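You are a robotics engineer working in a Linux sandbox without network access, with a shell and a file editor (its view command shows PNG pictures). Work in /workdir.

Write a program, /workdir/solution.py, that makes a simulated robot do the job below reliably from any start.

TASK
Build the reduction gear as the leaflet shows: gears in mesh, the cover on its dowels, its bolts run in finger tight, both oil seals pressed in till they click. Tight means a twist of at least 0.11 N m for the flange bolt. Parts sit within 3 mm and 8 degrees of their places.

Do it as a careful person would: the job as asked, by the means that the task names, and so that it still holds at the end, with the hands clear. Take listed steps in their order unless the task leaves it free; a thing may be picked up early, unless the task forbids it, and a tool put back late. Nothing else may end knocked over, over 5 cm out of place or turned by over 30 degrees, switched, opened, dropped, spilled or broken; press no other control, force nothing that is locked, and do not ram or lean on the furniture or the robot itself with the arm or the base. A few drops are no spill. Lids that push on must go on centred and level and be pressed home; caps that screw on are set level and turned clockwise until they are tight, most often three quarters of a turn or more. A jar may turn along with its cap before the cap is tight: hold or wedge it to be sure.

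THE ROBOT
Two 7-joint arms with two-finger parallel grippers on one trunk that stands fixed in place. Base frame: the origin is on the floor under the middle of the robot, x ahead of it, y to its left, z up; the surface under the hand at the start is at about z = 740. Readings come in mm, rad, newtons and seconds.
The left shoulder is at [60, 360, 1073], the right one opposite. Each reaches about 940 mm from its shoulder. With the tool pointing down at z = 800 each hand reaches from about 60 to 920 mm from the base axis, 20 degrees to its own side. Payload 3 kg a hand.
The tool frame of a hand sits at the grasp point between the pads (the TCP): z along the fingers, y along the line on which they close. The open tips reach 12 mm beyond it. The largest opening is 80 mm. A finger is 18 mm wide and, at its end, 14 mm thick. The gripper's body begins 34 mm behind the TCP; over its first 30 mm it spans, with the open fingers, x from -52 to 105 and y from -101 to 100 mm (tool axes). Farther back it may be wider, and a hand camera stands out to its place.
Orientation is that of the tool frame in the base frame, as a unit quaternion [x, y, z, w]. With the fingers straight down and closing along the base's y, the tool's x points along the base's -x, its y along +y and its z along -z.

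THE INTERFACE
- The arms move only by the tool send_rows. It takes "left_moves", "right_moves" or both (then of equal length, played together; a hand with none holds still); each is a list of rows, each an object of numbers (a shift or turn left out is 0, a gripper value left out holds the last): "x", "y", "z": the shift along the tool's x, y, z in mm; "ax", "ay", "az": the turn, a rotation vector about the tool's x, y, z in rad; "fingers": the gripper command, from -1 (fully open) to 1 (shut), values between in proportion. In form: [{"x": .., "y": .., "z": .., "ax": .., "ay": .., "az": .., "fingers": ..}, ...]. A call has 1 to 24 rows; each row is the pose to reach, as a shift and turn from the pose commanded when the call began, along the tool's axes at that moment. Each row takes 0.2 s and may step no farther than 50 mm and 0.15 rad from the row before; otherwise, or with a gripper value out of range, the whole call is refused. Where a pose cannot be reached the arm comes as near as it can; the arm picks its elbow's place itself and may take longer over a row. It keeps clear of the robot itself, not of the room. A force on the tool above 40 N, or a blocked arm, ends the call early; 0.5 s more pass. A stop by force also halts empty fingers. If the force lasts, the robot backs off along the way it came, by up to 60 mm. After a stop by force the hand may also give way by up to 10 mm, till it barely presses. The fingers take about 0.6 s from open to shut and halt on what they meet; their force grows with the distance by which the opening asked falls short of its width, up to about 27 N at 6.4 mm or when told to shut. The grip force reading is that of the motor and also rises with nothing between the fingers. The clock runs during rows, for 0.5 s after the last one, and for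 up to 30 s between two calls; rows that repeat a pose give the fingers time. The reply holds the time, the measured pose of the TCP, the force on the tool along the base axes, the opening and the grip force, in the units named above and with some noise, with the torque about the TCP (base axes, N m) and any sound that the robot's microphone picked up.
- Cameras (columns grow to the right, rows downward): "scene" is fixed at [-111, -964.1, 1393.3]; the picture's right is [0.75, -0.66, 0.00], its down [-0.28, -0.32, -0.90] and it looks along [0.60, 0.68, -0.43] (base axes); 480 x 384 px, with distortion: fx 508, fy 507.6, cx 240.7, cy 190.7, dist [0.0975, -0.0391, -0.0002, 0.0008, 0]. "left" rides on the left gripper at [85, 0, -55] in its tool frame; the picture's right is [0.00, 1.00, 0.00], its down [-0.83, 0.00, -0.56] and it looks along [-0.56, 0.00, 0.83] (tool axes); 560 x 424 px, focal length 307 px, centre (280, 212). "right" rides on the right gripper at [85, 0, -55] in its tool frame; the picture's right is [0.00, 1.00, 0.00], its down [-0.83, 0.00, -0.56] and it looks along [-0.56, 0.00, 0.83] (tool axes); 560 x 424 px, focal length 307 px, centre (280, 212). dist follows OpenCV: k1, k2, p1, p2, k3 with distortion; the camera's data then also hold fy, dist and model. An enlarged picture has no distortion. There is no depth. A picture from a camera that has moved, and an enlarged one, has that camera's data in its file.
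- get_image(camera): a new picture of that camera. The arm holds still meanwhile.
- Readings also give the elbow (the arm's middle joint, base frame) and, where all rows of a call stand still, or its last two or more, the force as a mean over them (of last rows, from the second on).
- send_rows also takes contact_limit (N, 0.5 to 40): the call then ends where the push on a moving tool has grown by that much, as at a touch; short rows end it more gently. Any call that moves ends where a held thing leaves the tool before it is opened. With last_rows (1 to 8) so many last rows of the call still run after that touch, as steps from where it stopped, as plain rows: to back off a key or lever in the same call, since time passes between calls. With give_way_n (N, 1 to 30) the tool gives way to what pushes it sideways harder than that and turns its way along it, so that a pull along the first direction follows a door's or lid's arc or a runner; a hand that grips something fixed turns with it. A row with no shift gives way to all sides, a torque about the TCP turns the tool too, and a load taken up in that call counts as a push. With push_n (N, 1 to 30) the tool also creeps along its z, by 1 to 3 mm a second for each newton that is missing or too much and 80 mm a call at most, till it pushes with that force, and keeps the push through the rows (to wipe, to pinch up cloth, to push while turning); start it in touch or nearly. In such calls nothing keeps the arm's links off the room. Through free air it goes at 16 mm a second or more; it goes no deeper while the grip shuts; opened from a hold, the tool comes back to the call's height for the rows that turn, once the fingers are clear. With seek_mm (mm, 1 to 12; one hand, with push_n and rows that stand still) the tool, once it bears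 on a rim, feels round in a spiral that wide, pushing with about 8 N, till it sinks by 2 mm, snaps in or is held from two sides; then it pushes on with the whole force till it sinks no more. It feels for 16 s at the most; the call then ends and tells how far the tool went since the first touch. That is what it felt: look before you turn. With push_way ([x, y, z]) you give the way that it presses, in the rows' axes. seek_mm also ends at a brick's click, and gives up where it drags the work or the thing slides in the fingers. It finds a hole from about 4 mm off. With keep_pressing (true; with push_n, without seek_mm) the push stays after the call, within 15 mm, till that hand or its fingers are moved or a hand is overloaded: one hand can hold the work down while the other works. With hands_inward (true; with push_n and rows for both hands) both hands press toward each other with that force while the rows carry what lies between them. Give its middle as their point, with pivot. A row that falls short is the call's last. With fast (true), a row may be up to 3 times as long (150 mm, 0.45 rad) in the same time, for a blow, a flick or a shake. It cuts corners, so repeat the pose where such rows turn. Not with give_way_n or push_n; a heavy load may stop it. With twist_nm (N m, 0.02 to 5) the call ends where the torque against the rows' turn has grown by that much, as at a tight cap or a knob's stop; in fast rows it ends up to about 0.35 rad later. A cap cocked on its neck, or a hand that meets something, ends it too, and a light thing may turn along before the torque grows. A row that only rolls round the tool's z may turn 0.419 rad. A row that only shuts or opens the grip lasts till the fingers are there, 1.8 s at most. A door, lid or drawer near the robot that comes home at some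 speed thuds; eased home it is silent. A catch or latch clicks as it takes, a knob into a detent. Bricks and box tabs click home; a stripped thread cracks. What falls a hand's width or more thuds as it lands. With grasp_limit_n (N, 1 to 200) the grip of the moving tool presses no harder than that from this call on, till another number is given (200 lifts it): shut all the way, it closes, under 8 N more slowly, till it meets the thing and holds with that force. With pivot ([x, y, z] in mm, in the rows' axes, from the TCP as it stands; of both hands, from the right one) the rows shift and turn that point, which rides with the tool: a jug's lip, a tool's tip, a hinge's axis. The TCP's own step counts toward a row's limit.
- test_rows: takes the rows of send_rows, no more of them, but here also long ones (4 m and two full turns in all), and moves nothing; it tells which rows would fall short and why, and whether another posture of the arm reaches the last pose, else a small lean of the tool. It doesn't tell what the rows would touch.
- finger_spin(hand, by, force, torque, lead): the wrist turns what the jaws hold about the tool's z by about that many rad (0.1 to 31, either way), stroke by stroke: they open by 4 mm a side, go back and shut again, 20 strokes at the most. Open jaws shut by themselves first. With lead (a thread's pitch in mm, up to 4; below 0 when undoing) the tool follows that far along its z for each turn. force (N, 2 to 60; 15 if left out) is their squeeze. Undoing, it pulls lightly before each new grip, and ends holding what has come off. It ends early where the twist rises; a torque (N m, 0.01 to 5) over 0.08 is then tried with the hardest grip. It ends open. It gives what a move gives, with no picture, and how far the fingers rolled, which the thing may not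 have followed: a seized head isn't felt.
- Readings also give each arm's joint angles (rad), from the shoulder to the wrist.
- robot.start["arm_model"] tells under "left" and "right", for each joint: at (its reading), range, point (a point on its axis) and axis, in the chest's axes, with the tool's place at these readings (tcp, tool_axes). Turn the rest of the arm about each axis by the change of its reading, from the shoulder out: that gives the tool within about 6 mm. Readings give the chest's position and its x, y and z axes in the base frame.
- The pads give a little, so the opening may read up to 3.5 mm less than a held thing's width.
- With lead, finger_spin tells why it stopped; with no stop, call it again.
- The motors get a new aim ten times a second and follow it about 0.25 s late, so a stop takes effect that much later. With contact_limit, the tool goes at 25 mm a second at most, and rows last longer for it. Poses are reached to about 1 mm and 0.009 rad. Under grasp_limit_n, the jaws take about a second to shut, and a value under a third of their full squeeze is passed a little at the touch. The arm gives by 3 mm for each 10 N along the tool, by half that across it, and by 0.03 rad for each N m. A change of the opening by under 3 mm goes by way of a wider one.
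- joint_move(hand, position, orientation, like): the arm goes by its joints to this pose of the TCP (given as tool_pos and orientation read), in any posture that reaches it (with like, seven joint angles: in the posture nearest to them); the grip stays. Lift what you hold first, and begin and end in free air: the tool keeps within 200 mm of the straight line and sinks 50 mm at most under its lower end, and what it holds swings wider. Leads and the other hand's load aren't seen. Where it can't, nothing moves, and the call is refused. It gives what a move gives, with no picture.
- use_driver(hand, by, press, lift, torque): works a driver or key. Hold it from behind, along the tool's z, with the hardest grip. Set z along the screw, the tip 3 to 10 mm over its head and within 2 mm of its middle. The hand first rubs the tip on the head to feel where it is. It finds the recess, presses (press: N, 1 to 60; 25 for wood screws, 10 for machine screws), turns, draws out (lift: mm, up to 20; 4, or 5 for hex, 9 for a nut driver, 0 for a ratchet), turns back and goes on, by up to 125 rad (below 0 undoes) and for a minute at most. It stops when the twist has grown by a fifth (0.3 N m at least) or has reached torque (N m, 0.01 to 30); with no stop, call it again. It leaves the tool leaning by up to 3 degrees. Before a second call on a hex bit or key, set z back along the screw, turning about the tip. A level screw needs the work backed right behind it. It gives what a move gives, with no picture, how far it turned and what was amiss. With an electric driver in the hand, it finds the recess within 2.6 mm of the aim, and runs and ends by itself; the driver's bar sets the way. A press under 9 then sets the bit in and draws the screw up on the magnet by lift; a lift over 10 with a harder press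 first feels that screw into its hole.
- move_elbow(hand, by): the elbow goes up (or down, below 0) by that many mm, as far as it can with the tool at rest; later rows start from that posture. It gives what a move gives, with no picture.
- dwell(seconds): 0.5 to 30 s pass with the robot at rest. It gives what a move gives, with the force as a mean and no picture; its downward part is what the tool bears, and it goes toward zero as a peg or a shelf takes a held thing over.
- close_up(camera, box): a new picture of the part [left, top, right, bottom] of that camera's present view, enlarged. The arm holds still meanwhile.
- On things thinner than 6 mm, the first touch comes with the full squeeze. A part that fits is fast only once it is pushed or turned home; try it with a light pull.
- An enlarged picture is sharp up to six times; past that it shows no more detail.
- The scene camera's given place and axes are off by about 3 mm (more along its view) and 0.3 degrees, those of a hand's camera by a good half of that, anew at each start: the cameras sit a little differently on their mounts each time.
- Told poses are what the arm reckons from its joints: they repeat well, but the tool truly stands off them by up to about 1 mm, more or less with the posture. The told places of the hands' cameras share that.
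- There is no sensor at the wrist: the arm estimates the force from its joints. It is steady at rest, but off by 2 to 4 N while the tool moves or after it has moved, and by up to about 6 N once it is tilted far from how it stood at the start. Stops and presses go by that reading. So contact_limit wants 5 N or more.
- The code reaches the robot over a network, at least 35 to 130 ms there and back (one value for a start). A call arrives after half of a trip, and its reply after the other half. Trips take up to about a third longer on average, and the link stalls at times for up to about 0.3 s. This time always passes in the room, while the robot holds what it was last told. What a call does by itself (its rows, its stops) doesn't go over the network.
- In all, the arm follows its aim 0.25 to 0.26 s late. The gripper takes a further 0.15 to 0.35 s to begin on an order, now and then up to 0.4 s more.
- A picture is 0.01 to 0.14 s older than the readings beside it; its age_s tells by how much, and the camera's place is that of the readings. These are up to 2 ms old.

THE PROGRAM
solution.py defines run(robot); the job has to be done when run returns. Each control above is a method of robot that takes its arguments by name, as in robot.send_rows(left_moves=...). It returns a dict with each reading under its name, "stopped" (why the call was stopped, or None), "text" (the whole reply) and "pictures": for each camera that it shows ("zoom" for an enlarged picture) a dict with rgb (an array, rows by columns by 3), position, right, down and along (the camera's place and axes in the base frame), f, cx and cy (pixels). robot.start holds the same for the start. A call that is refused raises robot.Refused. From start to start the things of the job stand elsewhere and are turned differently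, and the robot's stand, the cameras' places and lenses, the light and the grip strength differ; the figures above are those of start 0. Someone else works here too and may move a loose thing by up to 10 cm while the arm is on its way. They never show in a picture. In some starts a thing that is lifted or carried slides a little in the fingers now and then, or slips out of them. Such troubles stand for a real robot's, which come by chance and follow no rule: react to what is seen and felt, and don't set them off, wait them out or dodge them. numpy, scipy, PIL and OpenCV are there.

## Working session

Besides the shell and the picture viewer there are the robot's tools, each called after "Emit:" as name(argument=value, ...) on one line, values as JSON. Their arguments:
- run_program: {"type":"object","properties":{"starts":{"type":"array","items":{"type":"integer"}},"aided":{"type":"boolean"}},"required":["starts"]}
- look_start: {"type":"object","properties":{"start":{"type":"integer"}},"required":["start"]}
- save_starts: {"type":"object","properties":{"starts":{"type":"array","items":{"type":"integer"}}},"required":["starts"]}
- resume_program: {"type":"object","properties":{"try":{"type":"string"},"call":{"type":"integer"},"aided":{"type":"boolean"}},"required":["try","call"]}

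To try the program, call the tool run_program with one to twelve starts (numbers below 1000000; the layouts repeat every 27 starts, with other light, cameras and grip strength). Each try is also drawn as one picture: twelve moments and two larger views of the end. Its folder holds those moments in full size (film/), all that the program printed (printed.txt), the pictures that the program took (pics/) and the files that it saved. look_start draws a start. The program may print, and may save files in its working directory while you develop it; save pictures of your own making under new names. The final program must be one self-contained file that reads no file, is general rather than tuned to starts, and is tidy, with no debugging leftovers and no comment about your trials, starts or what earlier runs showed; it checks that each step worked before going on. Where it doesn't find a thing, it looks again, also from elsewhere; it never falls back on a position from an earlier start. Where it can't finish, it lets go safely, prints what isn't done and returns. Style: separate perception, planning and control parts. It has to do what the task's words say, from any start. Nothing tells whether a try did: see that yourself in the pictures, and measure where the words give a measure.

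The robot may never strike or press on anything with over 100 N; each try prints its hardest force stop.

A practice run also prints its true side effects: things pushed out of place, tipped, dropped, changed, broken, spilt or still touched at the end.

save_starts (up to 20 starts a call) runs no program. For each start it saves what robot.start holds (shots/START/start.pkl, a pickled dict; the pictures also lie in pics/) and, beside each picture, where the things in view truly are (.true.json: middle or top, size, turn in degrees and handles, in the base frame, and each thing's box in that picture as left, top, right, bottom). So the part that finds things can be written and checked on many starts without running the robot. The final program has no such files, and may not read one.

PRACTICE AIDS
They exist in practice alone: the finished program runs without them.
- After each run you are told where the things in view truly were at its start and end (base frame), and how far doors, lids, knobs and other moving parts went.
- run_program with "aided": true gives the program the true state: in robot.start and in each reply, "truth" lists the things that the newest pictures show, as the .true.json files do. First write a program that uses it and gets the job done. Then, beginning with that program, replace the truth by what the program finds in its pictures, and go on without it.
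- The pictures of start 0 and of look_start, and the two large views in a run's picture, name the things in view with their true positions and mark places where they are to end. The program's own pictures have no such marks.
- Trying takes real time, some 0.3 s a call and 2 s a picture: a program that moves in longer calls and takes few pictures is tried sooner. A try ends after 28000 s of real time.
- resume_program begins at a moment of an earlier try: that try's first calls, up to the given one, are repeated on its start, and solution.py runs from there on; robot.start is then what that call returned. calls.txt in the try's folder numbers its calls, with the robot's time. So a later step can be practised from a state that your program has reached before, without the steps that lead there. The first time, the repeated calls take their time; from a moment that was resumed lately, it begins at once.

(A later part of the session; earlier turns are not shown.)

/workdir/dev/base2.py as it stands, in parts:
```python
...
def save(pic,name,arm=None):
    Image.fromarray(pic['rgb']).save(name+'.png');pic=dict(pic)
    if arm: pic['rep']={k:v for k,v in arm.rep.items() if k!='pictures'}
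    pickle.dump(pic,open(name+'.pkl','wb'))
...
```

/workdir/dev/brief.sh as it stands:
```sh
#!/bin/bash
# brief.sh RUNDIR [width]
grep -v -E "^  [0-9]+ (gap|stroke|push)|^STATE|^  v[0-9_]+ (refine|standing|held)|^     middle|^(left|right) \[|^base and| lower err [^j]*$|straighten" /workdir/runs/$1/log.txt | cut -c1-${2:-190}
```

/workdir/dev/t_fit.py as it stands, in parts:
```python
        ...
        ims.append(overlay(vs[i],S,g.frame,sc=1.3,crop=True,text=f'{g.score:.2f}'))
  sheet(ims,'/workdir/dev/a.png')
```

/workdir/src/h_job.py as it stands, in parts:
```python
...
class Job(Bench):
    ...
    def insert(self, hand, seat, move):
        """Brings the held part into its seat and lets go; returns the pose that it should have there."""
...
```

```bash
cd /workdir; cat dev/x_full.py; cat dev/hook.py; cat dev/lib.py; ls runs/ | tail -20; ls runs/034_start45 | head -50; dev/brief.sh 034_start45 170 | head -150
```

```text
_run, _survey, _mount = run, Bench.survey, Job.mount
def _sv(job):
    if STATE: return restore(job, STATE)
    _survey(job); DEV.base = job.base
    for h in job.hands.values(): print(h.side, h.correction[:3, 3], turn_of(h.correction[:3, :3]) * 1000, h.base[:3, 3], round(yaw_of(h.base), 2))
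    print('; '.join(f'{t.kind.name} {t.foot[0]:.0f},{t.foot[1]:.0f},{yaw_of(t.frame):.0f}' for t in job.things))
    dump(job, 's00')
def _mt(job, seat):
    i = SEATS.index(seat)
    if seat.name in job.fitted or i in SKIP or i >= STOP: return
    print('==', seat.name); _mount(job, seat); dump(job, f's{i+1:02d}')
Bench.survey, Job.mount = _sv, _mt
def run(robot):
    robot = begin(robot)
    try: _run(robot)
    except Exception: traceback.print_exc(file=sys.stdout)
    print('END call', DEV.n, 't', DEV.t, 'wall', round(time.time() - T0))


# ---------------- development hook (not part of the final program) ----------------
import sys, pickle, os, time, traceback, io
from PIL import Image
np.set_printoptions(precision=2, suppress=True, linewidth=170)
class DEV: n = 0; t = 0; pic = 0; base = np.eye(4); last_rows = 0; tests = False; verbose = True
class Spy:
    def __init__(s, robot):
        s._r = robot; s.Refused = robot.Refused; s.start = robot.start; DEV.t = robot.start['time_s']
    def __getattr__(s, name):
        f = getattr(s._r, name)
        def call(**kw):
            rep = f(**kw); DEV.n += 1; DEV.t = rep.get('time_s', DEV.t)
            if name == 'send_rows': DEV.last_rows = DEV.n
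            extra = [l for l in rep['text'].split('\n') if l and not l.startswith(('left_', 'right_', 'chest', 'time_s')) and 'joints allow' not in l]
            if name not in ('close_up', 'get_image') and (rep.get('stopped') or extra) and (name != 'test_rows' or DEV.tests):
                
                msg = ' | '.join(extra).replace('; the commanded pose now lies on the row\'s line, as far along as the tool got', '').replace('the force on the tool changed by as much as was asked', 'touch')
                if not (name == 'send_rows' and msg.endswith('touch') and len(extra) == 1): print(f'    [{DEV.n} {name} t={DEV.t}]', msg[:500])
            return rep
        return call
def keep(view, name):
    pickle.dump({k: v for k, v in dict(view.__dict__, _slopes={}, _maps={}).items() if k not in ('tones', 'free_pixels')}, open(name + '.pkl', 'wb'))
def rel(frame):
    f = inverse(DEV.base) @ frame
    return f'{f[:3,3]} yaw {yaw_of(f):.1f} tilt {np.degrees(f[:2,2])}'
def draw(view, shape, frame, others, name):
    im = np.clip(255 * (view.rgb / 255.) ** .8, 0, 255).astype(np.uint8)
    P, D = visible_edges(view, shape, frame, others)
    if len(P):
        o = apply(frame, P); u = view.project(o); off, su = view.nearest_edges(u, view.normals(o, D @ frame[:3, :3].T), 2)
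        for p, s in zip(u, su * np.exp(-(off / 2) ** 2)): cv2.circle(im, tuple(int(a) for a in np.round(p * 16)), 12, (0, 255, 0) if s > .4 else (255, 0, 0), -1, cv2.LINE_AA, 4)
    Image.fromarray(im).save(name + '.jpg', quality=88)
_depth = [0]
def _logged(f, kind):
    def g(views, shape, *a, **k):
        _depth[0] += 1
        try: fit = f(views, shape, *a, **k)
        finally: _depth[0] -= 1
        if _depth[0] == 0 and shape is not BASE or (_depth[0] == 0 and DEV.base[2, 3]):
            view = views if kind in ('held', 'standing', 'seated', 'bolt') else views[-1]
            frame = view.tool @ fit.frame if kind == 'held' else fit.frame
            others = k.get('others', next((x for x in a if isinstance(x, list) and x and isinstance(x[0], tuple)), ()))
            name = f'v{DEV.n:04d}_{DEV.pic}'; DEV.pic += 1
            draw(view, shape, frame, others, name); keep(view, name)
            if kind == 'stray': keep(views[0], name + 'a'); draw(views[0], shape, frame, (), name + 'a'); print('     middle', apply(frame, shape.middle), 'axis', frame[:3, 2])
            if kind == 'held':
                d = view.tool @ a[0]; az = view.tool[:3, 1]; A = np.array([np.cross(az, UP), az, UP]); p = UP * a[1]
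                print(f'  {name} held {shape.name} {fit.score:.2f} moved {A @ (apply(frame, p) - apply(d, p))} turned {np.degrees(A @ turn_of(frame[:3,:3] @ d[:3,:3].T))} gap {view.gap}')
            else: print(f'  {name} {kind} {shape.name} {fit.score:.2f} {rel(frame)}')
        return fit
    return g
refine, best_fit, fit_standing, fit_held = _logged(refine, 'refine'), _logged(best_fit, 'best'), _logged(fit_standing, 'standing'), _logged(fit_held, 'held')
fit_seated, fit_stray = _logged(fit_seated, 'seated'), _logged(fit_stray, 'stray')
_fb = _logged(lambda view, shape, frame, others, f=fit_bolt: f(view, frame, others), 'bolt')
fit_bolt = lambda view, frame, others: _fb(view, BOLT, frame, others)
def _quiet(f):
    def g(*a, **k):
        _depth[0] += 1
        try: return f(*a, **k)
        finally: _depth[0] -= 1
    return g
match_flats = _quiet(match_flats)
_gf = _quiet(Bench.guess_falls)
def _guess(self, hand, views, shape):
    for k, v in enumerate(views): keep(v, f'search{DEV.n:04d}_{k}')
    save_state(self, f'search{DEV.n:04d}')
    t = time.time(); r = _gf(self, hand, views, shape)
    print(f'  search{DEV.n:04d} {hand.side} guesses', len(r), round(time.time() - t), 's', ' | '.join(f'{f.middle.round(0)}' for f in r[:6]))
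    return r
Bench.guess_falls = _guess
_sh = Bench.shove
def _shove(self, hand, move):
    print(f'  SHOVE {hand.side} {move.part.kind.name} strain {move.strain:.1f} by {move.target[:3,3] - move.part.foot} from {move.pick[:3,3]}'); _sh(self, hand, move)
Bench.shove = _shove
_ps = plan_step
def plan_step(things, loose, parts, *a):
    t = time.time(); r = _ps(things, loose, parts, *a)
    if r is None or time.time() - t > 8: print('  plan_step', 'NONE' if r is None else '', round(time.time() - t), 's')
    return r
_move, _gap, _read = Hand.move, Hand.set_gap, Hand.read
def _r(self, reply, *a, **k):
    self.reply = reply; self.force = np.array(reply[self.side + '_ft_force']); return _read(self, reply, *a, **k)
def _m(self, *goals, **k):
    r = _move(self, *goals, **k)
    e = self.tool[:3, 3] - goals[-1][:3, 3]
    if DEV.verbose and 'contact_limit' not in k and (r or np.linalg.norm(e) > 4):
        print(f'  {DEV.n} move {self.side} z {self.tool[2,3]-DEV.base[2,3]:.1f} err {e} F {self.force} gap {self.gap} j {np.array(self.joints)}', {a: b for a, b in k.items() if a not in ('step', 'rest', 'gap')})
    if k.get('rest') == 0 and self.gap > 12.5: print(f'  {DEV.n} stroke gap {self.gap} T {self.reply[self.side+"_torque"]}')
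    return r
def _g(self, gap, *a, **k):
    _gap(self, gap, *a, **k)
    if DEV.verbose and a != (BOLT_GRIP_N,): print(f'  {DEV.n} gap {gap} -> {self.gap} gf {self.reply[self.side+"_gripper_force"]} F {self.force}')
_lower, _push = Hand.lower, Hand.push_down
def _l(self, goal, *a, **k):
    r = _lower(self, goal, *a, **k)
    if DEV.verbose: print(f'  {DEV.n} lower err {self.tool[:3,3]-goal[:3,3]} F {self.force}' + (f' j {np.array(self.joints)} bend {wrist_bend(self.tool, self.sign):.0f}' if not 0 < lean_of(self.tool) < 30 or self.joints[5] < 0.1 else ''))
    return r
def _pd(self, f):
    p = self.place.copy(); _push(self, f); print(f'  {DEV.n} push went {self.place - p} z {self.place[2] - self.base[2,3]:.1f} F {self.force}')
Hand.move, Hand.set_gap, Hand.lower, Hand.read, Hand.push_down = _m, _g, _l, _r, _pd
KINDS = {k.name: k for k in list(globals().values()) if isinstance(k, (Shape, Furniture))}
class Pk(pickle.Pickler):
    def persistent_id(s, o): return o.name if isinstance(o, (Shape, Furniture)) else None
class Unpk(pickle.Unpickler):
    def persistent_load(s, name): return KINDS[name]
def save_state(job, name):
    things = job.things
    mem = {s: [({k: v for k, v in dict(m.view.__dict__, _slopes={}, _maps={}).items() if k not in ('tones', 'free_pixels')}, [dict(t.__dict__) for t in m.things]) for m in ms] for s, ms in job.memories.items()}
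    st = dict(n=DEV.n, things=[dict(t.__dict__) for t in things], fitted={k: things.index(t) for k, t in job.fitted.items() if t in things}, base=job.base,
              hands={s: (h.correction, h.base) for s, h in job.hands.items()}, mem=mem)
    with open(name + '.state', 'wb') as f: Pk(f).dump(st)
def dump(job, name):
    job.hands[LEFT].robot.dwell(seconds=0.5); save_state(job, name)
    print('STATE', name, 'call', DEV.n, 't', DEV.t, 'wall', round(time.time() - T0))
def restore(job, path):
    st = Unpk(open(path, 'rb')).load(); DEV.n = st['n']
    job.things = [Thing(**t) for t in st['things']]; job.fitted = {k: job.things[i] for k, i in st['fitted'].items()}
    job.base = DEV.base = st['base']; job.sounds += ['snap'] * sum('seal' in k for k in job.fitted)
    for s, h in job.hands.items(): h.correction, h.base = st['hands'][s]
    for s, ms in st.get('mem', {}).items():
        job.memories[s] = []
        for d, feet in ms:
            v = View.__new__(View); v.__dict__ = d; m = Memory(v, [Thing(**t) for t in feet]); job.memories[s].append(m)
def begin(robot):
    global T0; T0 = time.time()
    sys.stdout = open('log.txt', 'w', buffering=1)
    return Spy(robot)
_pick = Bench.pick
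def _p(self, hand, move):
    DEV.base = hand.base
    pl = move.target @ inverse(move.part.frame) @ move.pick
    print(f'  plan {hand.side} {move.part.kind.name} strain {move.strain:.1f} lean {move.grip.lean} pick {azimuth_of(move.pick, hand.sign):.0f} place {azimuth_of(pl, hand.sign):.0f}', f'DETOUR to {move.target[:3,3]}' if move.detour else '')
    return _pick(self, hand, move)
Bench.pick = _p
def joints(h): return np.array(h.reply[h.side + '_joint angles'])

_sw = Hand.swing_to
def _s(self, goal):
    a = joints(self); _sw(self, goal); print('  straighten', a, joints(self))
Hand.swing_to = _s
import sys,glob,pickle,json,os
_src=''.join(open(f).read() for f in sorted(glob.glob('/workdir/src/[a-y]_*.py')))
exec(compile(_src,'all','exec'))
from PIL import Image
np.set_printoptions(precision=2,suppress=True,linewidth=170)
def corr(dl):
    dl=np.array(dl,float);return pose(dl[:3],turn(-dl[3:]/1000))
ML=corr([-0.91,-1.57,0.8,-0.11,-0.92,3.06]);MR=corr([-1.01,-0.2,-0.12,-0.43,-1.48,3.71])
def loadpic(f):
    if f.endswith('.pkl'): return pickle.load(open(f,'rb'))
    d=json.load(open(f[:-4]+'.json'));d['rgb']=np.array(Image.open(f).convert('RGB'));return d
def overlay(view,shape,frame,others=(),sc=1.0,crop=False,text=None):
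    im=np.clip(255*(view.rgb/255.)**.8,0,255).astype(np.uint8)
    im=cv2.resize(im,None,fx=sc,fy=sc,interpolation=cv2.INTER_CUBIC)
    P,D=visible_edges(view,shape,frame,others)
    if len(P):
        o=apply(frame,P);u=view.project(o);off,su=view.nearest_edges(u,view.normals(o,D@frame[:3,:3].T),2)
        u=(u+.5)*sc-.5
        for p,s in zip(u,su*np.exp(-(off/2)**2)): cv2.circle(im,tuple(int(a) for a in np.round(p*16)),12,(0,255,0) if s>.4 else (255,0,0),-1,cv2.LINE_AA,4)
        if crop:
            a=np.maximum(u.min(0)-20,0).astype(int);b=(u.max(0)+20).astype(int);im=im[a[1]:b[1],a[0]:b[0]].copy()
    if text: cv2.putText(im,text,(3,13),0,0.45,(255,255,0),1)
    return im
def sheet(ims,out,W=1900):
    rows=[[]];w=0
    for i in ims:
        if w+i.shape[1]>W and rows[-1]: rows.append([]);w=0
        rows[-1].append(i);w+=i.shape[1]
    H=[max(i.shape[0] for i in r) for r in rows];M=np.zeros((sum(H),max(sum(i.shape[1] for i in r) for r in rows),3),np.uint8);y=0
    for r,h in zip(rows,H):
        x=0
        for i in r: M[y:y+i.shape[0],x:x+i.shape[1]]=i;x+=i.shape[1]
        y+=h
    Image.fromarray(M).save(out)
def loadview(f,M=None):
    v=View.__new__(View);v.__dict__=pickle.load(open(f,'rb'))
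    if M is not None: v.camera=v.told@M
    return v
def label(im,t):
    im=im.copy();cv2.putText(im,t,(3,13),0,0.45,(255,255,0),1);return im
def truth(st): return json.load(open(f'/workdir/shots/{st}/pics/000_scene.true.json'))['things']
KINDS = {k.name: k for k in list(globals().values()) if isinstance(k, (Shape, Furniture))}
class Unpk(pickle.Unpickler):
    def persistent_load(s, name): return KINDS[name]
def loadstate(name):
    st = Unpk(open(f'/workdir/runs/{name}.state', 'rb')).load()
    st['things'] = [Thing(**t) for t in st['things']]; st['fitted'] = {k: st['things'][i] for k, i in st['fitted'].items()}
    for s, ms in list(st.get('mem', {}).items()):
        out = []
        for d, feet in ms:
            v = View.__new__(View); v.__dict__ = d; m = Memory(v, [Thing(**t) for t in feet]); out.append(m)
        st['mem'][s] = out
    return st
027_start34
028_start35
028_start36
028_start38
028_start39
028_start40
029_start39
030_start35
031_start36
032_start40
033_start37
033_start41
033_start42
033_start43
034_start44
034_start45
034_start46
034_start54
034_start55
034_start56
calls.txt
fail05.state
fail09.state
film
film.png
log.txt
pics
printed.txt
s00.state
s01.state
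s02.state
s03.state
s04.state
s05.state
s07.state
search0144.state
search0144_0.pkl
search0144_1.pkl
search0144_2.pkl
search0144_3.pkl
search0144_4.pkl
search0165.state
search0165_0.pkl
search0165_1.pkl
search0165_2.pkl
search0165_3.pkl
search0165_4.pkl
search0223.state
search0223_0.pkl
search0223_1.pkl
search0223_2.pkl
search0223_3.pkl
search0223_4.pkl
search0286.state
search0286_0.pkl
search0286_1.pkl
search0286_2.pkl
search0286_3.pkl
search0286_4.pkl
search0301.state
search0301_0.pkl
search0301_1.pkl
search0301_2.pkl
search0301_3.pkl
search0301_4.pkl
search0316.state
search0316_0.pkl
search0316_1.pkl
search0316_2.pkl
search0316_3.pkl
  v0044_0 best cover 0.80 [ 839.66 -227.58  740.63] yaw -0.5 tilt [-0.07  0.  ]
== lower middle bearing
  plan left bearing strain 22.2 lean 15 pick -0 place -12 
  v0064_4 seated bearing 0.77 [ 0.15  0.18 -4.82] yaw -12.1 tilt [ 0.27 -0.01]
== lower output bearing
  plan left bearing strain 26.2 lean 22 pick -12 place -44 
  71 lower err [ 0.29 -0.01 -0.14] F [-0.5 -0.6  1.1] j [ 0.44  0.73 -0.07  2.01 -0.66  0.03 -2.3 ] bend 5
  72 lower err [ 0.19 -0.01 -0.24] F [-0.2 -1.   2.6] j [ 0.45  0.74 -0.08  2.   -0.66  0.02 -2.29] bend 5
  v0092_8 seated bearing 0.79 [  0.27 -38.08  -4.91] yaw -31.9 tilt [0.09 0.01]
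== lower input bearing
  plan left bearing strain 24.8 lean 15 pick 0 place 44 
  v0113_12 seated bearing 0.83 [-0.14 38.4  -4.67] yaw 44.1 tilt [ 0.02 -0.03]
== left dowel
  plan right dowel strain 27.5 lean 26 pick -9 place 40 
DROPPED dowel row 9 of 12 from [ 625.57 -160.05  743.96] near [791.92  72.35 818.16]
left dowel: dropped on purpose
  v0130_14 seated dowel 0.17 [  0.07  71.46 -17.3 ] yaw 0.0 tilt [ 0.63 -0.36]
  v0132_15 seated dowel 0.30 [ -0.    71.48 -13.63] yaw 0.0 tilt [ 0.   -0.19]
  v0134_16 seated dowel 0.11 [ -0.11  71.45 -11.42] yaw -0.0 tilt [-0.17 -0.15]
  v0144_17 best cover 0.79 [  49.22 -227.09  -23.37] yaw -0.4 tilt [-0.07  0.02]
  search0144 right guesses 1 1 s [ 716. -368.  818.]
  v0150_18 stray dowel 0.27 [-162.64 -160.79  -10.23] yaw 73.4 tilt [-49.46  27.94]
  v0154_19 stray dowel 0.28 [ -79.68 -360.36   55.28] yaw 20.0 tilt [ 19.54 -53.85]
  search0165 left guesses 1 1 s [770.  46. 768.]
  v0169_20 stray dowel 0.73 [-20.46  47.     0.3 ] yaw 3.3 tilt [1.6  1.92]
  v0173_21 stray dowel 0.79 [-19.68  47.92   0.86] yaw 6.7 tilt [0.26 0.29]
  plan left dowel strain 23.3 lean 18 pick -11 place -52 
  v0190_24 seated dowel 0.80 [  0.18  71.8  -14.  ] yaw -33.6 tilt [-0.08  0.  ]
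== near dowel
  plan right dowel strain 22.4 lean 18 pick -3 place -4 
  200 lower err [-0.15 -0.32 -0.13] F [-1.  -0.5  1. ] j [ 0.34  0.61 -0.11  2.18 -0.46  0.06 -2.38] bend 6
  201 lower err [ 0.15  0.08 -0.13] F [-1.   0.7  0.2] j [ 0.34  0.62 -0.12  2.17 -0.46  0.06 -2.38] bend 6
DROPPED dowel row 7 of 10 from [ 633.72 -203.03  743.95] near [748.77 -20.56 817.92]
near dowel: dropped on purpose
  v0207_26 seated dowel 0.14 [-43.99 -20.12 -10.84] yaw 0.0 tilt [ 0.12 -0.37]
  v0210_27 seated dowel 0.20 [-43.95 -19.99 -13.86] yaw -0.0 tilt [0.62 0.11]
  v0213_28 seated dowel 0.10 [-44.07 -20.05  -9.19] yaw 0.0 tilt [-0.45  0.65]
  v0223_29 best cover 0.79 [  49.3  -226.49  -23.28] yaw -0.4 tilt [-0.07  0.01]
  search0223 right guesses 5 3 s [732. -48. 754.] | [824. 178. 776.] | [720. -48. 754.] | [722. -56. 754.] | [ 800. -190.  797.]
  v0229_30 stray dowel 0.32 [-175.41 -195.79  -13.32] yaw 13.8 tilt [ 13.58 -55.12]
  v0235_31 stray dowel 0.70 [-62.36 -51.11 -12.8 ] yaw 4.0 tilt [ 0.12 -0.17]
  v0240_32 stray dowel 0.69 [-62.66 -51.26 -13.01] yaw 3.2 tilt [ 0.15 -0.13]
  plan right dowel strain 22.4 lean 18 pick 9 place -4 
  v0257_35 seated dowel 0.74 [-44.25 -20.02 -14.49] yaw -10.8 tilt [-0.13 -0.24]
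== middle shaft
  plan left short pinion shaft strain 23.9 lean 16 pick 13 place -12 
DROPPED short pinion shaft row 6 of 9 from [820.05 185.16 744.34] near [792.08  -1.68 848.32]
middle shaft: dropped on purpose
  v0272_37 seated short pinion shaft 0.08 [ 0.05  0.04 -7.58] yaw 15.1 tilt [ 0.23 -0.08]
  v0274_38 seated short pinion shaft 0.16 [-0.23  0.12 -2.02] yaw 36.0 tilt [ 0.32 -0.08]
  v0276_39 seated short pinion shaft 0.11 [ 0.05 -0.01 -6.4 ] yaw 19.3 tilt [0.42 0.44]
  search0286 left guesses 0 1 s 
  v0290_40 stray short pinion shaft 0.16 [ 35.46 198.91  25.51] yaw 41.0 tilt [ 14.72 -45.93]
  v0301_41 best cover 0.79 [  50.21 -226.37  -23.38] yaw -0.5 tilt [-0.08 -0.  ]
  search0301 right guesses 1 1 s [820. -28. 778.]
  v0305_42 stray short pinion shaft 0.42 [46.53 -9.06 20.25] yaw -15.5 tilt [-15.47 -52.71]
  search0316 left guesses 3 3 s [522. 332. 754.] | [532. 568. 754.] | [786. 290. 754.]
  v0320_43 stray short pinion shaft 0.13 [-231.64  318.58   -9.9 ] yaw -0.2 tilt [-55.12  -0.22]
  v0324_44 stray short pinion shaft 0.16 [-279.82  549.47   -2.09] yaw 180.0 tilt [53.4   0.18]
  v0328_45 stray short pinion shaft 0.23 [ 36.85 298.62 -11.2 ] yaw -9.9 tilt [-57.1    2.39]
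  v0339_46 best cover 0.83 [  50.61 -227.14  -22.93] yaw -0.4 tilt [-0.02 -0.09]
  search0339 right guesses 5 2 s [824. -28. 778.] | [754.   4. 778.] | [ 978. -198.  794.] | [ 972. -208.  794.] | [ 984. -274.  814.]
  v0343_47 stray short pinion shaft 0.41 [46.5  -9.15 21.11] yaw -15.1 tilt [-15.27 -52.04]
  v0347_48 stray short pinion shaft 0.23 [-55.48  12.02 -19.97] yaw 3.1 tilt [  4.05 -15.9 ]
  v0351_49 stray short pinion shaft 0.29 [ 176.69 -187.12   19.45] yaw 84.1 tilt [ 56.09 -11.35]
  v0355_50 stray short pinion shaft 0.18 [ 174.39 -295.69   24.99] yaw -4.6 tilt [ 5.11 57.06]
  search0366 left guesses 5 3 s [524. 612. 754.] | [794. 238. 754.] | [796. 248. 754.] | [ 682. -196.  754.] | [976.  34. 754.]
  v0370_51 stray short pinion shaft 0.15 [-240.12  594.66    2.55] yaw 177.7 tilt [-56.75  -0.23]
  v0374_52 stray short pinion shaft 0.18 [-15.5  248.55  18.59] yaw 178.7 tilt [56.42 -2.27]
  v0379_53 stray short pinion shaft 0.16 [-147.35 -191.78   16.87] yaw -93.7 tilt [55.62 10.47]
  v0383_54 stray short pinion shaft 0.27 [174.94  28.42   7.01] yaw 43.3 tilt [53.58 -6.93]
  v0394_55 best cover 0.81 [  50.48 -226.59  -23.09] yaw -0.4 tilt [-0.11  0.  ]
  search0394 right guesses 11 3 s [826. -30. 778.] | [762.  18. 778.] | [804.  44. 783.] | [ 978. -182.  794.] | [ 546. -640.  754.] | [ 932. -640.  754.]
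  v0398_56 stray short pinion shaft 0.42 [46.41 -9.26 20.55] yaw -15.4 tilt [-15.53 -52.59]
  v0402_57 stray short pinion shaft 0.21 [ 3.89 -3.31  5.22] yaw 90.6 tilt [-29.97  39.96]
  v0406_58 stray short pinion shaft 0.48 [  0.21  38.56 -20.82] yaw 9.9 tilt [1.77 0.24]
  v0411_59 stray short pinion shaft 0.42 [ -6.08  32.17 -20.23] yaw -2.2 tilt [13.45 15.08]
middle shaft: the short pinion shaft is gone
  v0415_60 seated short pinion shaft 0.15 [-0.01 -0.15 -7.65] yaw -90.4 tilt [-0.23  0.21]
  v0417_61 seated short pinion shaft 0.11 [ 0.01  0.03 -6.26] yaw 77.6 tilt [0.29 0.49]
  search0427 left guesses 0 2 s 
  v0431_62 stray short pinion shaft 0.46 [  0.5   38.62 -20.4 ] yaw 1.1 tilt [-1.94 -0.08]
  v0435_63 stray short pinion shaft 0.42 [ -5.32  32.32 -23.52] yaw -2.4 tilt [11.34 14.34]
  plan left short pinion shaft strain 24.0 lean 16 pick -26 place -12 
middle shaft: the fingers did not close on the short pinion shaft
  search0452 left guesses 0 1 s 
  v0456_64 stray short pinion shaft 0.47 [ -1.41  38.55 -20.42] yaw 6.5 tilt [1.81 0.32]
  v0460_65 stray short pinion shaft 0.47 [ -1.26  38.58 -19.91] yaw 8.3 tilt [2.3  0.12]
  plan left short pinion shaft strain 23.9 lean 16 pick -10 place -12 
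middle shaft: the fingers did not close on the short pinion shaft
  search0477 left guesses 0 2 s 
  v0481_66 stray short pinion shaft 0.46 [ -1.08  38.87 -19.93] yaw 16.1 tilt [ 1.57 -0.25]
  v0485_67 stray short pinion shaft 0.43 [ -5.23  32.05 -23.88] yaw 15.3 tilt [11.43 14.39]
  plan left short pinion shaft strain 43.2 lean 16 pick -51 place -12 
middle shaft: the fingers did not close on the short pinion shaft
  search0502 left guesses 0 3 s 
  v0506_68 stray short pinion shaft 0.47 [  0.53  38.09 -21.08] yaw 0.4 tilt [-2.12  0.33]
  v0511_69 stray short pinion shaft 0.39 [ -3.34  45.52 -35.45] yaw 6.4 tilt [ 5.92 -9.9 ]
middle shaft: the short pinion shaft is gone
  v0523_70 best cover 0.80 [  50.44 -226.81  -23.13] yaw -0.4 tilt [-0.08  0.02]
  search0523 right guesses 1 1 s [820. -28. 778.]
  v0528_71 stray short pinion shaft 0.42 [ -1.03  45.93 -21.84] yaw -2.2 tilt [  5.09 -17.26]
  v0532_72 stray short pinion shaft 0.47 [  0.61  39.06 -20.52] yaw 5.2 tilt [ 1.   -0.83]
  plan right short pinion shaft strain 28.5 lean 16 pick 35 place 12 
middle shaft: the fingers did not close on the short pinion shaft
  v0549_73 best cover 0.80 [  49.2  -226.71  -23.58] yaw -0.4 tilt [-0.06 -0.01]
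  search0549 right guesses 1 4 s [820. -28. 778.]
  v0553_74 stray short pinion shaft 0.48 [  1.36  38.1  -20.32] yaw -11.3 tilt [-3.77  0.23]
  v0558_75 stray short pinion shaft 0.41 [ -2.07  38.74 -24.11] yaw 6.5 tilt [0. 0.]
middle shaft: the short pinion shaft is gone
  v0562_76 seated short pinion shaft 0.14 [-1.38 -0.24 -5.86] yaw 1.8 tilt [-0.05  0.2 ]
  v0564_77 seated short pinion shaft 0.11 [-1.33 -0.22 -7.58] yaw 138.6 tilt [0.23 0.36]
  search0574 left guesses 0 2 s 
  v0578_78 stray short pinion shaft 0.46 [ -1.77  37.15 -21.44] yaw 2.6 tilt [-0.53  2.49]
  v0582_79 stray short pinion shaft 0.42 [ -7.91  31.43 -21.92] yaw 2.6 tilt [13.39 15.78]
  plan left short pinion shaft strain 45.7 lean 24 pick 45 place -12 
middle shaft: the fingers did not close on the short pinion shaft
  search0599 left guesses 0 3 s 
  v0603_80 stray short pinion shaft 0.47 [ -1.1   38.08 -20.75] yaw 4.5 tilt [1.39 1.24]
  v0607_81 stray short pinion shaft 0.42 [ -5.34  32.68 -23.69] yaw -0.3 tilt [11.38 13.72]
  plan left short pinion shaft strain 38.3 lean 50 pick 48 place 48 DETOUR to [655.  45. 740.]
  610 lower err [0.03 0.02 0.12] F [0.2 1.3 1.9] j [ 0.9   1.3  -0.74  1.04  0.2   0.85 -1.75] bend 53
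  611 lower err [ 0.23  0.18 -0.48] F [ 0.5 -0.4  0.9] j [ 0.9   1.31 -0.73  1.03  0.2   0.85 -1.75] bend 53
middle shaft: the fingers did not close on the short pinion shaft
  search0624 left guesses 1 1 s [530.  36. 754.]
  v0628_82 stray short pinion shaft 0.46 [ -0.96  37.71 -20.15] yaw 0.5 tilt [1.51 2.01]
  v0632_83 stray short pinion shaft 0.42 [ -5.22  32.94 -22.99] yaw 0.0 tilt [11.61 13.81]
  plan left short pinion shaft strain 77.7 lean 24 pick -17 place -12 
middle shaft: the fingers did not close on the short pinion shaft
  search0649 left guesses 0 2 s 
  v0653_84 stray short pinion shaft 0.47 [  0.6   38.13 -19.98] yaw 9.7 tilt [-2.2   1.14]
  v0657_85 stray short pinion shaft 0.47 [  0.28  37.9  -19.83] yaw 10.6 tilt [-1.54  1.7 ]
  plan left short pinion shaft strain 25.5 lean 16 pick -55 place -12 
middle shaft: the fingers did not close on the short pinion shaft
  search0674 left guesses 0 1 s 
  v0678_86 stray short pinion shaft 0.42 [ -6.38  31.49 -21.36] yaw -3.6 tilt [13.27 15.71]
  v0682_87 stray short pinion shaft 0.46 [ -1.29  38.98 -19.88] yaw 12.4 tilt [ 2.05 -0.27]
  plan left short pinion shaft strain 59.3 lean 16 pick -36 place -12 
middle shaft: the fingers did not close on the short pinion shaft
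  search0699 left guesses 0 2 s 
  v0703_88 stray short pinion shaft 0.43 [ -5.83  32.69 -23.83] yaw 12.3 tilt [12.08 13.73]
  v0707_89 stray short pinion shaft 0.46 [ -0.67  37.67 -19.75] yaw -7.2 tilt [0.76 2.22]
  plan left short pinion shaft strain 46.1 lean 16 pick 59 place -12 
middle shaft: the fingers did not close on the short pinion shaft
  search0724 left guesses 0 2 s 
  v0728_90 stray short pinion shaft 0.43 [ -5.78  32.65 -23.79] yaw 1.8 tilt [12.   13.51]
FAILED middle shaft the short pinion shaft could not be fitted
== output shaft
  plan left output shaft strain 22.9 lean 16 pick 8 place -16 
DROPPED output shaft row 5 of 13 from [822.26 246.96 744.31] near [802.45  75.73 886.33]
```

```bash
cd /workdir; cat > dev/mk.py <<'E'
import sys
sys.path.insert(0,'/workdir/dev')
from PIL import Image
import numpy as np, cv2
def sheet(ims,out,W=1900):
    rows=[[]];w=0
    for i in ims:
        if w+i.shape[1]>W and rows[-1]: rows.append([]);w=0
        rows[-1].append(i);w+=i.shape[1]
    H=[max(i.shape[0] for i in r) for r in rows];M=np.zeros((sum(H),max(sum(i.shape[1] for i in r) for r in rows),3),np.uint8);y=0
    for r,h in zip(rows,H):
        x=0
        for i in r: M[y:y+i.shape[0],x:x+i.shape[1]]=i;x+=i.shape[1]
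        y+=h
    Image.fromarray(M).save(out)
ims=[]
for a in sys.argv[1:]:
    im=np.array(Image.open('/workdir/runs/'+a+'.jpg').convert('RGB'));cv2.putText(im,a,(3,13),0,0.45,(255,255,0),1);ims.append(im)
sheet(ims,'/workdir/dev/a.png',1700)
E
python dev/mk.py 034_start45/v0305_42a 034_start45/v0305_42 034_start45/v0406_58a 034_start45/v0406_58 034_start44/v0362_45a 034_start44/v0362_45; dev/brief.sh 034_start45 170 | sed -n '151,260p'
```

```text
output shaft: dropped on purpose
  search0749 left guesses 2 3 s [850. 120. 750.] | [850. 120. 750.]
  v0753_92 stray output shaft 0.24 [ 16.42 307.06  -6.91] yaw -2.6 tilt [ -2.7  -57.22]
  v0757_93 stray output shaft 0.50 [ 44.6  150.21 -15.47] yaw 25.9 tilt [ 27.53 -49.21]
  plan_step  10 s
  v0761_94 stray output shaft 0.48 [ 44.54 150.22 -14.42] yaw 28.1 tilt [ 27.63 -49.23]
  SHOVE left output shaft strain 20.5 by [-32.     0.41   0.  ] from [889.87 111.32 770.98]
  764 lower err [ 0.14 -0.23 -0.23] F [ 1.4 -0.9  3. ] j [ 0.52  1.38 -0.39  0.89  0.25  0.34 -2.82] bend 21
  v0771_95 stray output shaft 0.48 [ 42.57 152.35  -6.93] yaw 15.2 tilt [ 14.92 -55.31]
  plan left output shaft strain 90.9 lean -86 pick 105 place 65 DETOUR to [763.52 264.8  750.  ]
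  v0785_96 stray output shaft 0.47 [-25.61 263.61 -12.44] yaw -25.9 tilt [-24.07 -51.88]
  plan left output shaft strain 33.6 lean -40 pick 65 place 92 
  787 lower err [-0.03 -0.49  0.29] F [2.9 0.9 2.5] j [ 1.14  1.32 -0.92  1.55 -0.01  0.73 -1.32] bend 61
  788 lower err [ 0.17 -0.79 -0.11] F [0.4 1.7 3. ] j [ 1.14  1.33 -0.92  1.54 -0.01  0.73 -1.31] bend 61
  797 lower err [ 0.1  -0.28  0.37] F [-0.9 -1.2 -1.4] j [ 0.51  1.13 -0.21  1.    1.06  0.94 -1.72] bend 49
  v0801_99 seated output shaft 0.73 [  0.23 -38.21  -3.43] yaw 46.1 tilt [0.02 0.03]
== sleeve
  plan right sleeve strain 25.2 lean 30 pick -18 place 8 
  811 lower err [-0.08 -0.21  0.23] F [-1.8  1.5  1.1] j [ 0.28  1.29 -0.43  1.06  0.42  0.37 -2.95] bend 21
  812 lower err [ 0.32 -0.01  0.03] F [-1.1  0.3  0.7] j [ 0.27  1.31 -0.43  1.05  0.42  0.37 -2.94] bend 21
    [815 send_rows t=2216.0] heard: thud
DROPPED sleeve row 11 of 17 from [ 901.62 -372.24  740.41] near [808.35 -95.05 891.24]
sleeve: dropped on purpose
    [816 send_rows t=2217.2] heard: thud, thud
  v0827_101 best cover 0.80 [  49.46 -226.87  -23.44] yaw -0.4 tilt [-0.06  0.02]
  search0827 right guesses 9 2 s [836. 252. 762.] | [838. 192. 762.] | [800. 180. 762.] | [ 638. -206.  760.] | [ 640. -198.  760.] | [ 632. -154.  760.]
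  v0831_102 stray sleeve 0.53 [ 32.52 244.48  10.21] yaw 0.6 tilt [52.82 -2.1 ]
  v0836_103 stray sleeve 0.37 [ 41.02 250.5  -14.23] yaw 106.9 tilt [57.27 -1.68]
sleeve: the sleeve is gone
  search0848 left guesses 17 2 s [836. 184. 762.] | [838. 196. 762.] | [838. 194. 762.] | [836. 262. 762.] | [828. 162. 762.] | [830. 226. 762.]
  v0852_104 stray sleeve 0.34 [ 56.6  248.81 -15.1 ] yaw -169.8 tilt [-57.23   2.16]
  v0856_105 stray sleeve 0.32 [ 54.93 196.23 -14.3 ] yaw 177.7 tilt [-57.16   2.1 ]
  v0860_106 stray sleeve 0.33 [ 43.36 167.38 -17.21] yaw -0.6 tilt [ -2.11 -57.17]
  v0864_107 stray sleeve 0.31 [ 39.95 218.59 -12.48] yaw 80.8 tilt [57.13 -2.28]
  v0868_108 stray sleeve 0.33 [ 17.91 195.69 -18.62] yaw 76.0 tilt [-56.94   2.14]
  v0879_109 best cover 0.79 [  49.23 -226.77  -23.55] yaw -0.4 tilt [-0.06  0.  ]
  search0879 right guesses 9 1 s [836. 252. 762.] | [838. 190. 762.] | [800. 182. 762.] | [ 640. -206.  760.] | [ 640. -198.  760.] | [ 632. -154.  760.]
  v0883_110 stray sleeve 0.53 [ 45.85 238.88  17.38] yaw -179.9 tilt [-52.75   2.06]
  v0888_111 stray sleeve 0.36 [ 40.33 229.4  -12.56] yaw 86.7 tilt [57.25 -2.14]
sleeve: the sleeve is gone
  search0900 left guesses 16 1 s [838. 196. 762.] | [836. 186. 762.] | [838. 262. 762.] | [830. 226. 762.] | [800. 182. 762.] | [812. 162. 762.]
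  v0904_112 stray sleeve 0.33 [ 55.74 217.8  -13.15] yaw -171.3 tilt [-57.2    2.14]
  v0908_113 stray sleeve 0.34 [ 54.27 184.92 -15.92] yaw -171.9 tilt [-57.19   2.14]
  v0912_114 stray sleeve 0.37 [ 56.86 249.82 -13.97] yaw -166.6 tilt [-57.23   2.05]
  v0916_115 stray sleeve 0.33 [ 17.02 171.51 -18.23] yaw 76.3 tilt [-56.95   2.04]
  v0920_116 stray sleeve 0.28 [ 33.07 167.96 -17.94] yaw -2.2 tilt [ -2.15 -57.19]
  v0931_117 best cover 0.79 [  49.07 -226.52  -23.46] yaw -0.4 tilt [-0.07  0.01]
  search0931 right guesses 9 1 s [838. 250. 762.] | [838. 192. 762.] | [ 638. -206.  760.] | [800. 182. 762.] | [ 640. -198.  760.] | [ 632. -164.  760.]
  v0935_118 stray sleeve 0.53 [ 45.91 243.28  18.08] yaw -179.9 tilt [-52.98   2.09]
  v0940_119 stray sleeve 0.35 [ 40.68 243.12 -17.19] yaw 176.2 tilt [57.2  -2.17]
sleeve: the sleeve is gone
  search0952 left guesses 14 1 s [838. 196. 762.] | [836. 262. 762.] | [838. 196. 762.] | [830. 224. 762.] | [814. 162. 762.] | [800. 184. 762.]
  v0956_120 stray sleeve 0.34 [ 56.04 231.71 -15.26] yaw -167.8 tilt [-57.23   2.13]
  v0960_121 stray sleeve 0.33 [ 54.36 185.1  -15.09] yaw -171.7 tilt [-57.19   2.14]
  v0964_122 stray sleeve 0.36 [ 57.51 271.09 -13.54] yaw -170.6 tilt [-57.22   2.03]
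  v0968_123 stray sleeve 0.32 [ 39.95 216.41 -11.11] yaw 83.0 tilt [57.2  -2.33]
  v0972_124 stray sleeve 0.30 [ 10.68 168.92 -17.55] yaw -2.6 tilt [ -2.53 -57.18]
  v0983_125 best cover 0.80 [  49.15 -226.71  -23.51] yaw -0.4 tilt [-0.09 -0.  ]
  search0983 right guesses 8 1 s [836. 252. 762.] | [838. 190. 762.] | [800. 180. 762.] | [ 640. -198.  760.] | [ 638. -206.  760.] | [ 632. -154.  760.]
  v0987_126 stray sleeve 0.53 [ 45.36 246.95  19.48] yaw -179.9 tilt [-52.71   2.1 ]
  v0992_127 stray sleeve 0.35 [ 40.59 240.48 -17.76] yaw 177.2 tilt [57.21 -2.04]
sleeve: the sleeve is gone
  search1004 left guesses 13 1 s [838. 198. 762.] | [836. 186. 762.] | [836. 262. 762.] | [830. 226. 762.] | [814. 162. 762.] | [800. 184. 762.]
  v1008_128 stray sleeve 0.34 [ 56.05 238.47 -16.68] yaw -169.0 tilt [-57.23   2.16]
  v1012_129 stray sleeve 0.34 [ 54.54 187.68 -14.51] yaw -173.4 tilt [-57.2    2.12]
  v1016_130 stray sleeve 0.38 [ 57.56 271.1  -13.  ] yaw -168.7 tilt [-57.23   2.02]
  v1020_131 stray sleeve 0.35 [ 40.   219.73 -16.31] yaw 85.5 tilt [57.22 -2.7 ]
  v1024_132 stray sleeve 0.30 [ 10.88 169.19 -16.61] yaw -2.8 tilt [ -2.59 -57.17]
  v1035_133 best cover 0.80 [  49.47 -226.85  -23.64] yaw -0.4 tilt [-0.07 -0.02]
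  search1035 right guesses 9 1 s [836. 252. 762.] | [838. 190. 762.] | [800. 180. 762.] | [ 638. -206.  760.] | [ 640. -198.  760.] | [ 632. -154.  760.]
  v1039_134 stray sleeve 0.53 [ 45.96 243.79  17.6 ] yaw -180.0 tilt [-52.68   2.1 ]
  v1044_135 stray sleeve 0.34 [ 40.79 243.41 -14.94] yaw 176.2 tilt [57.2  -2.21]
sleeve: the sleeve is gone
  search1056 left guesses 15 1 s [838. 192. 762.] | [836. 194. 762.] | [836. 262. 762.] | [830. 226. 762.] | [800. 182. 762.] | [814. 162. 762.]
  v1060_136 stray sleeve 0.34 [ 56.32 238.93 -15.24] yaw -166.8 tilt [-57.23   2.12]
  v1064_137 stray sleeve 0.33 [ 54.44 181.51 -14.64] yaw -172.4 tilt [-57.19   2.11]
  v1068_138 stray sleeve 0.37 [ 57.51 270.99 -16.8 ] yaw -169.6 tilt [-57.22   2.01]
  v1072_139 stray sleeve 0.38 [ 40.03 220.09 -15.75] yaw -171.0 tilt [57.2  -2.02]
  v1076_140 stray sleeve 0.33 [ 17.6  181.66 -16.18] yaw 75.7 tilt [-56.94   2.09]
  v1087_141 best cover 0.80 [  49.21 -226.6   -23.58] yaw -0.4 tilt [-0.08 -0.01]
  search1087 right guesses 9 2 s [838. 250. 762.] | [838. 192. 762.] | [800. 182. 762.] | [ 638. -206.  760.] | [ 640. -198.  760.] | [ 632. -154.  760.]
  v1091_142 stray sleeve 0.54 [ 46.28 260.32  16.46] yaw -0.7 tilt [52.93 -2.09]
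  v1096_143 stray sleeve 0.39 [ 56.78 257.83 -17.64] yaw -150.0 tilt [-57.26   2.1 ]
sleeve: the sleeve is gone
  search1108 left guesses 14 1 s [838. 196. 762.] | [836. 262. 762.] | [838. 196. 762.] | [830. 226. 762.] | [800. 182. 762.] | [800. 188. 762.]
  v1112_144 stray sleeve 0.12 [ 41.69 268.55   1.82] yaw -10.1 tilt [-10.04 -56.38]
  v1116_145 stray sleeve 0.33 [ 54.49 188.44 -15.14] yaw -173.1 tilt [-57.2    2.09]
  v1120_146 stray sleeve 0.36 [ 39.87 220.22 -14.94] yaw 86.4 tilt [57.23 -2.74]
  v1124_147 stray sleeve 0.33 [ 18.37 194.22 -15.63] yaw 76.0 tilt [-56.93   2.13]
  v1128_148 stray sleeve 0.34 [ 19.7  254.49 -19.47] yaw -0.0 tilt [-56.66   2.1 ]
  v1139_149 best cover 0.80 [  49.6  -226.4   -23.46] yaw -0.4 tilt [-0.05  0.  ]
  search1139 right guesses 9 2 s [838. 250. 762.] | [838. 192. 762.] | [800. 182. 762.] | [ 638. -206.  760.] | [ 640. -198.  760.] | [ 632. -154.  760.]
  v1143_150 stray sleeve 0.56 [ 45.9  260.74  17.58] yaw -0.7 tilt [52.99 -2.11]
  v1148_151 stray sleeve 0.32 [ 56.91 267.68  -8.15] yaw -129.2 tilt [-57.26   2.11]
sleeve: the sleeve is gone
  search1160 left guesses 15 1 s [836. 184. 762.] | [838. 198. 762.] | [836. 262. 762.] | [830. 226. 762.] | [800. 184. 762.] | [808. 242. 762.]
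  v1164_152 stray sleeve 0.36 [ 56.95 256.22 -16.59] yaw -165.4 tilt [-57.23   2.09]
  v1168_153 stray sleeve 0.32 [ 54.85 196.17 -15.21] yaw -173.6 tilt [-57.16   2.13]
  v1172_154 stray sleeve 0.34 [ 55.35 219.9   -9.49] yaw -175.7 tilt [-57.09   2.19]
  v1176_155 stray sleeve 0.33 [ 18.15 196.51 -16.81] yaw 75.8 tilt [-56.92   2.14]
  v1180_156 stray sleeve 0.31 [  4.55 254.51 -16.75] yaw -179.2 tilt [56.66 -2.08]
  v1191_157 best cover 0.79 [  49.35 -227.01  -23.54] yaw -0.4 tilt [-0.09 -0.01]
  search1191 right guesses 9 1 s [836. 252. 762.] | [838. 190. 762.] | [800. 182. 762.] | [ 638. -206.  760.] | [ 640. -198.  760.] | [ 632. -164.  760.]
  v1195_158 stray sleeve 0.53 [ 45.79 245.07  18.47] yaw -179.9 tilt [-52.78   2.09]
  v1200_159 stray sleeve 0.35 [ 40.41 239.04 -16.21] yaw 176.3 tilt [57.19 -2.07]
sleeve: the sleeve is gone
  search1212 left guesses 17 1 s [838. 198. 762.] | [836. 198. 762.] | [836. 262. 762.] | [832. 226. 762.] | [812. 162. 762.] | [800. 182. 762.]
  v1216_160 stray sleeve 0.34 [ 56.08 237.62 -14.98] yaw -172.8 tilt [-57.22   2.15]
  v1220_161 stray sleeve 0.34 [ 54.46 187.35 -14.83] yaw -155.5 tilt [-57.21   2.12]
  v1224_162 stray sleeve 0.36 [ 57.52 268.14 -13.49] yaw -172.1 tilt [-57.22   2.  ]
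```

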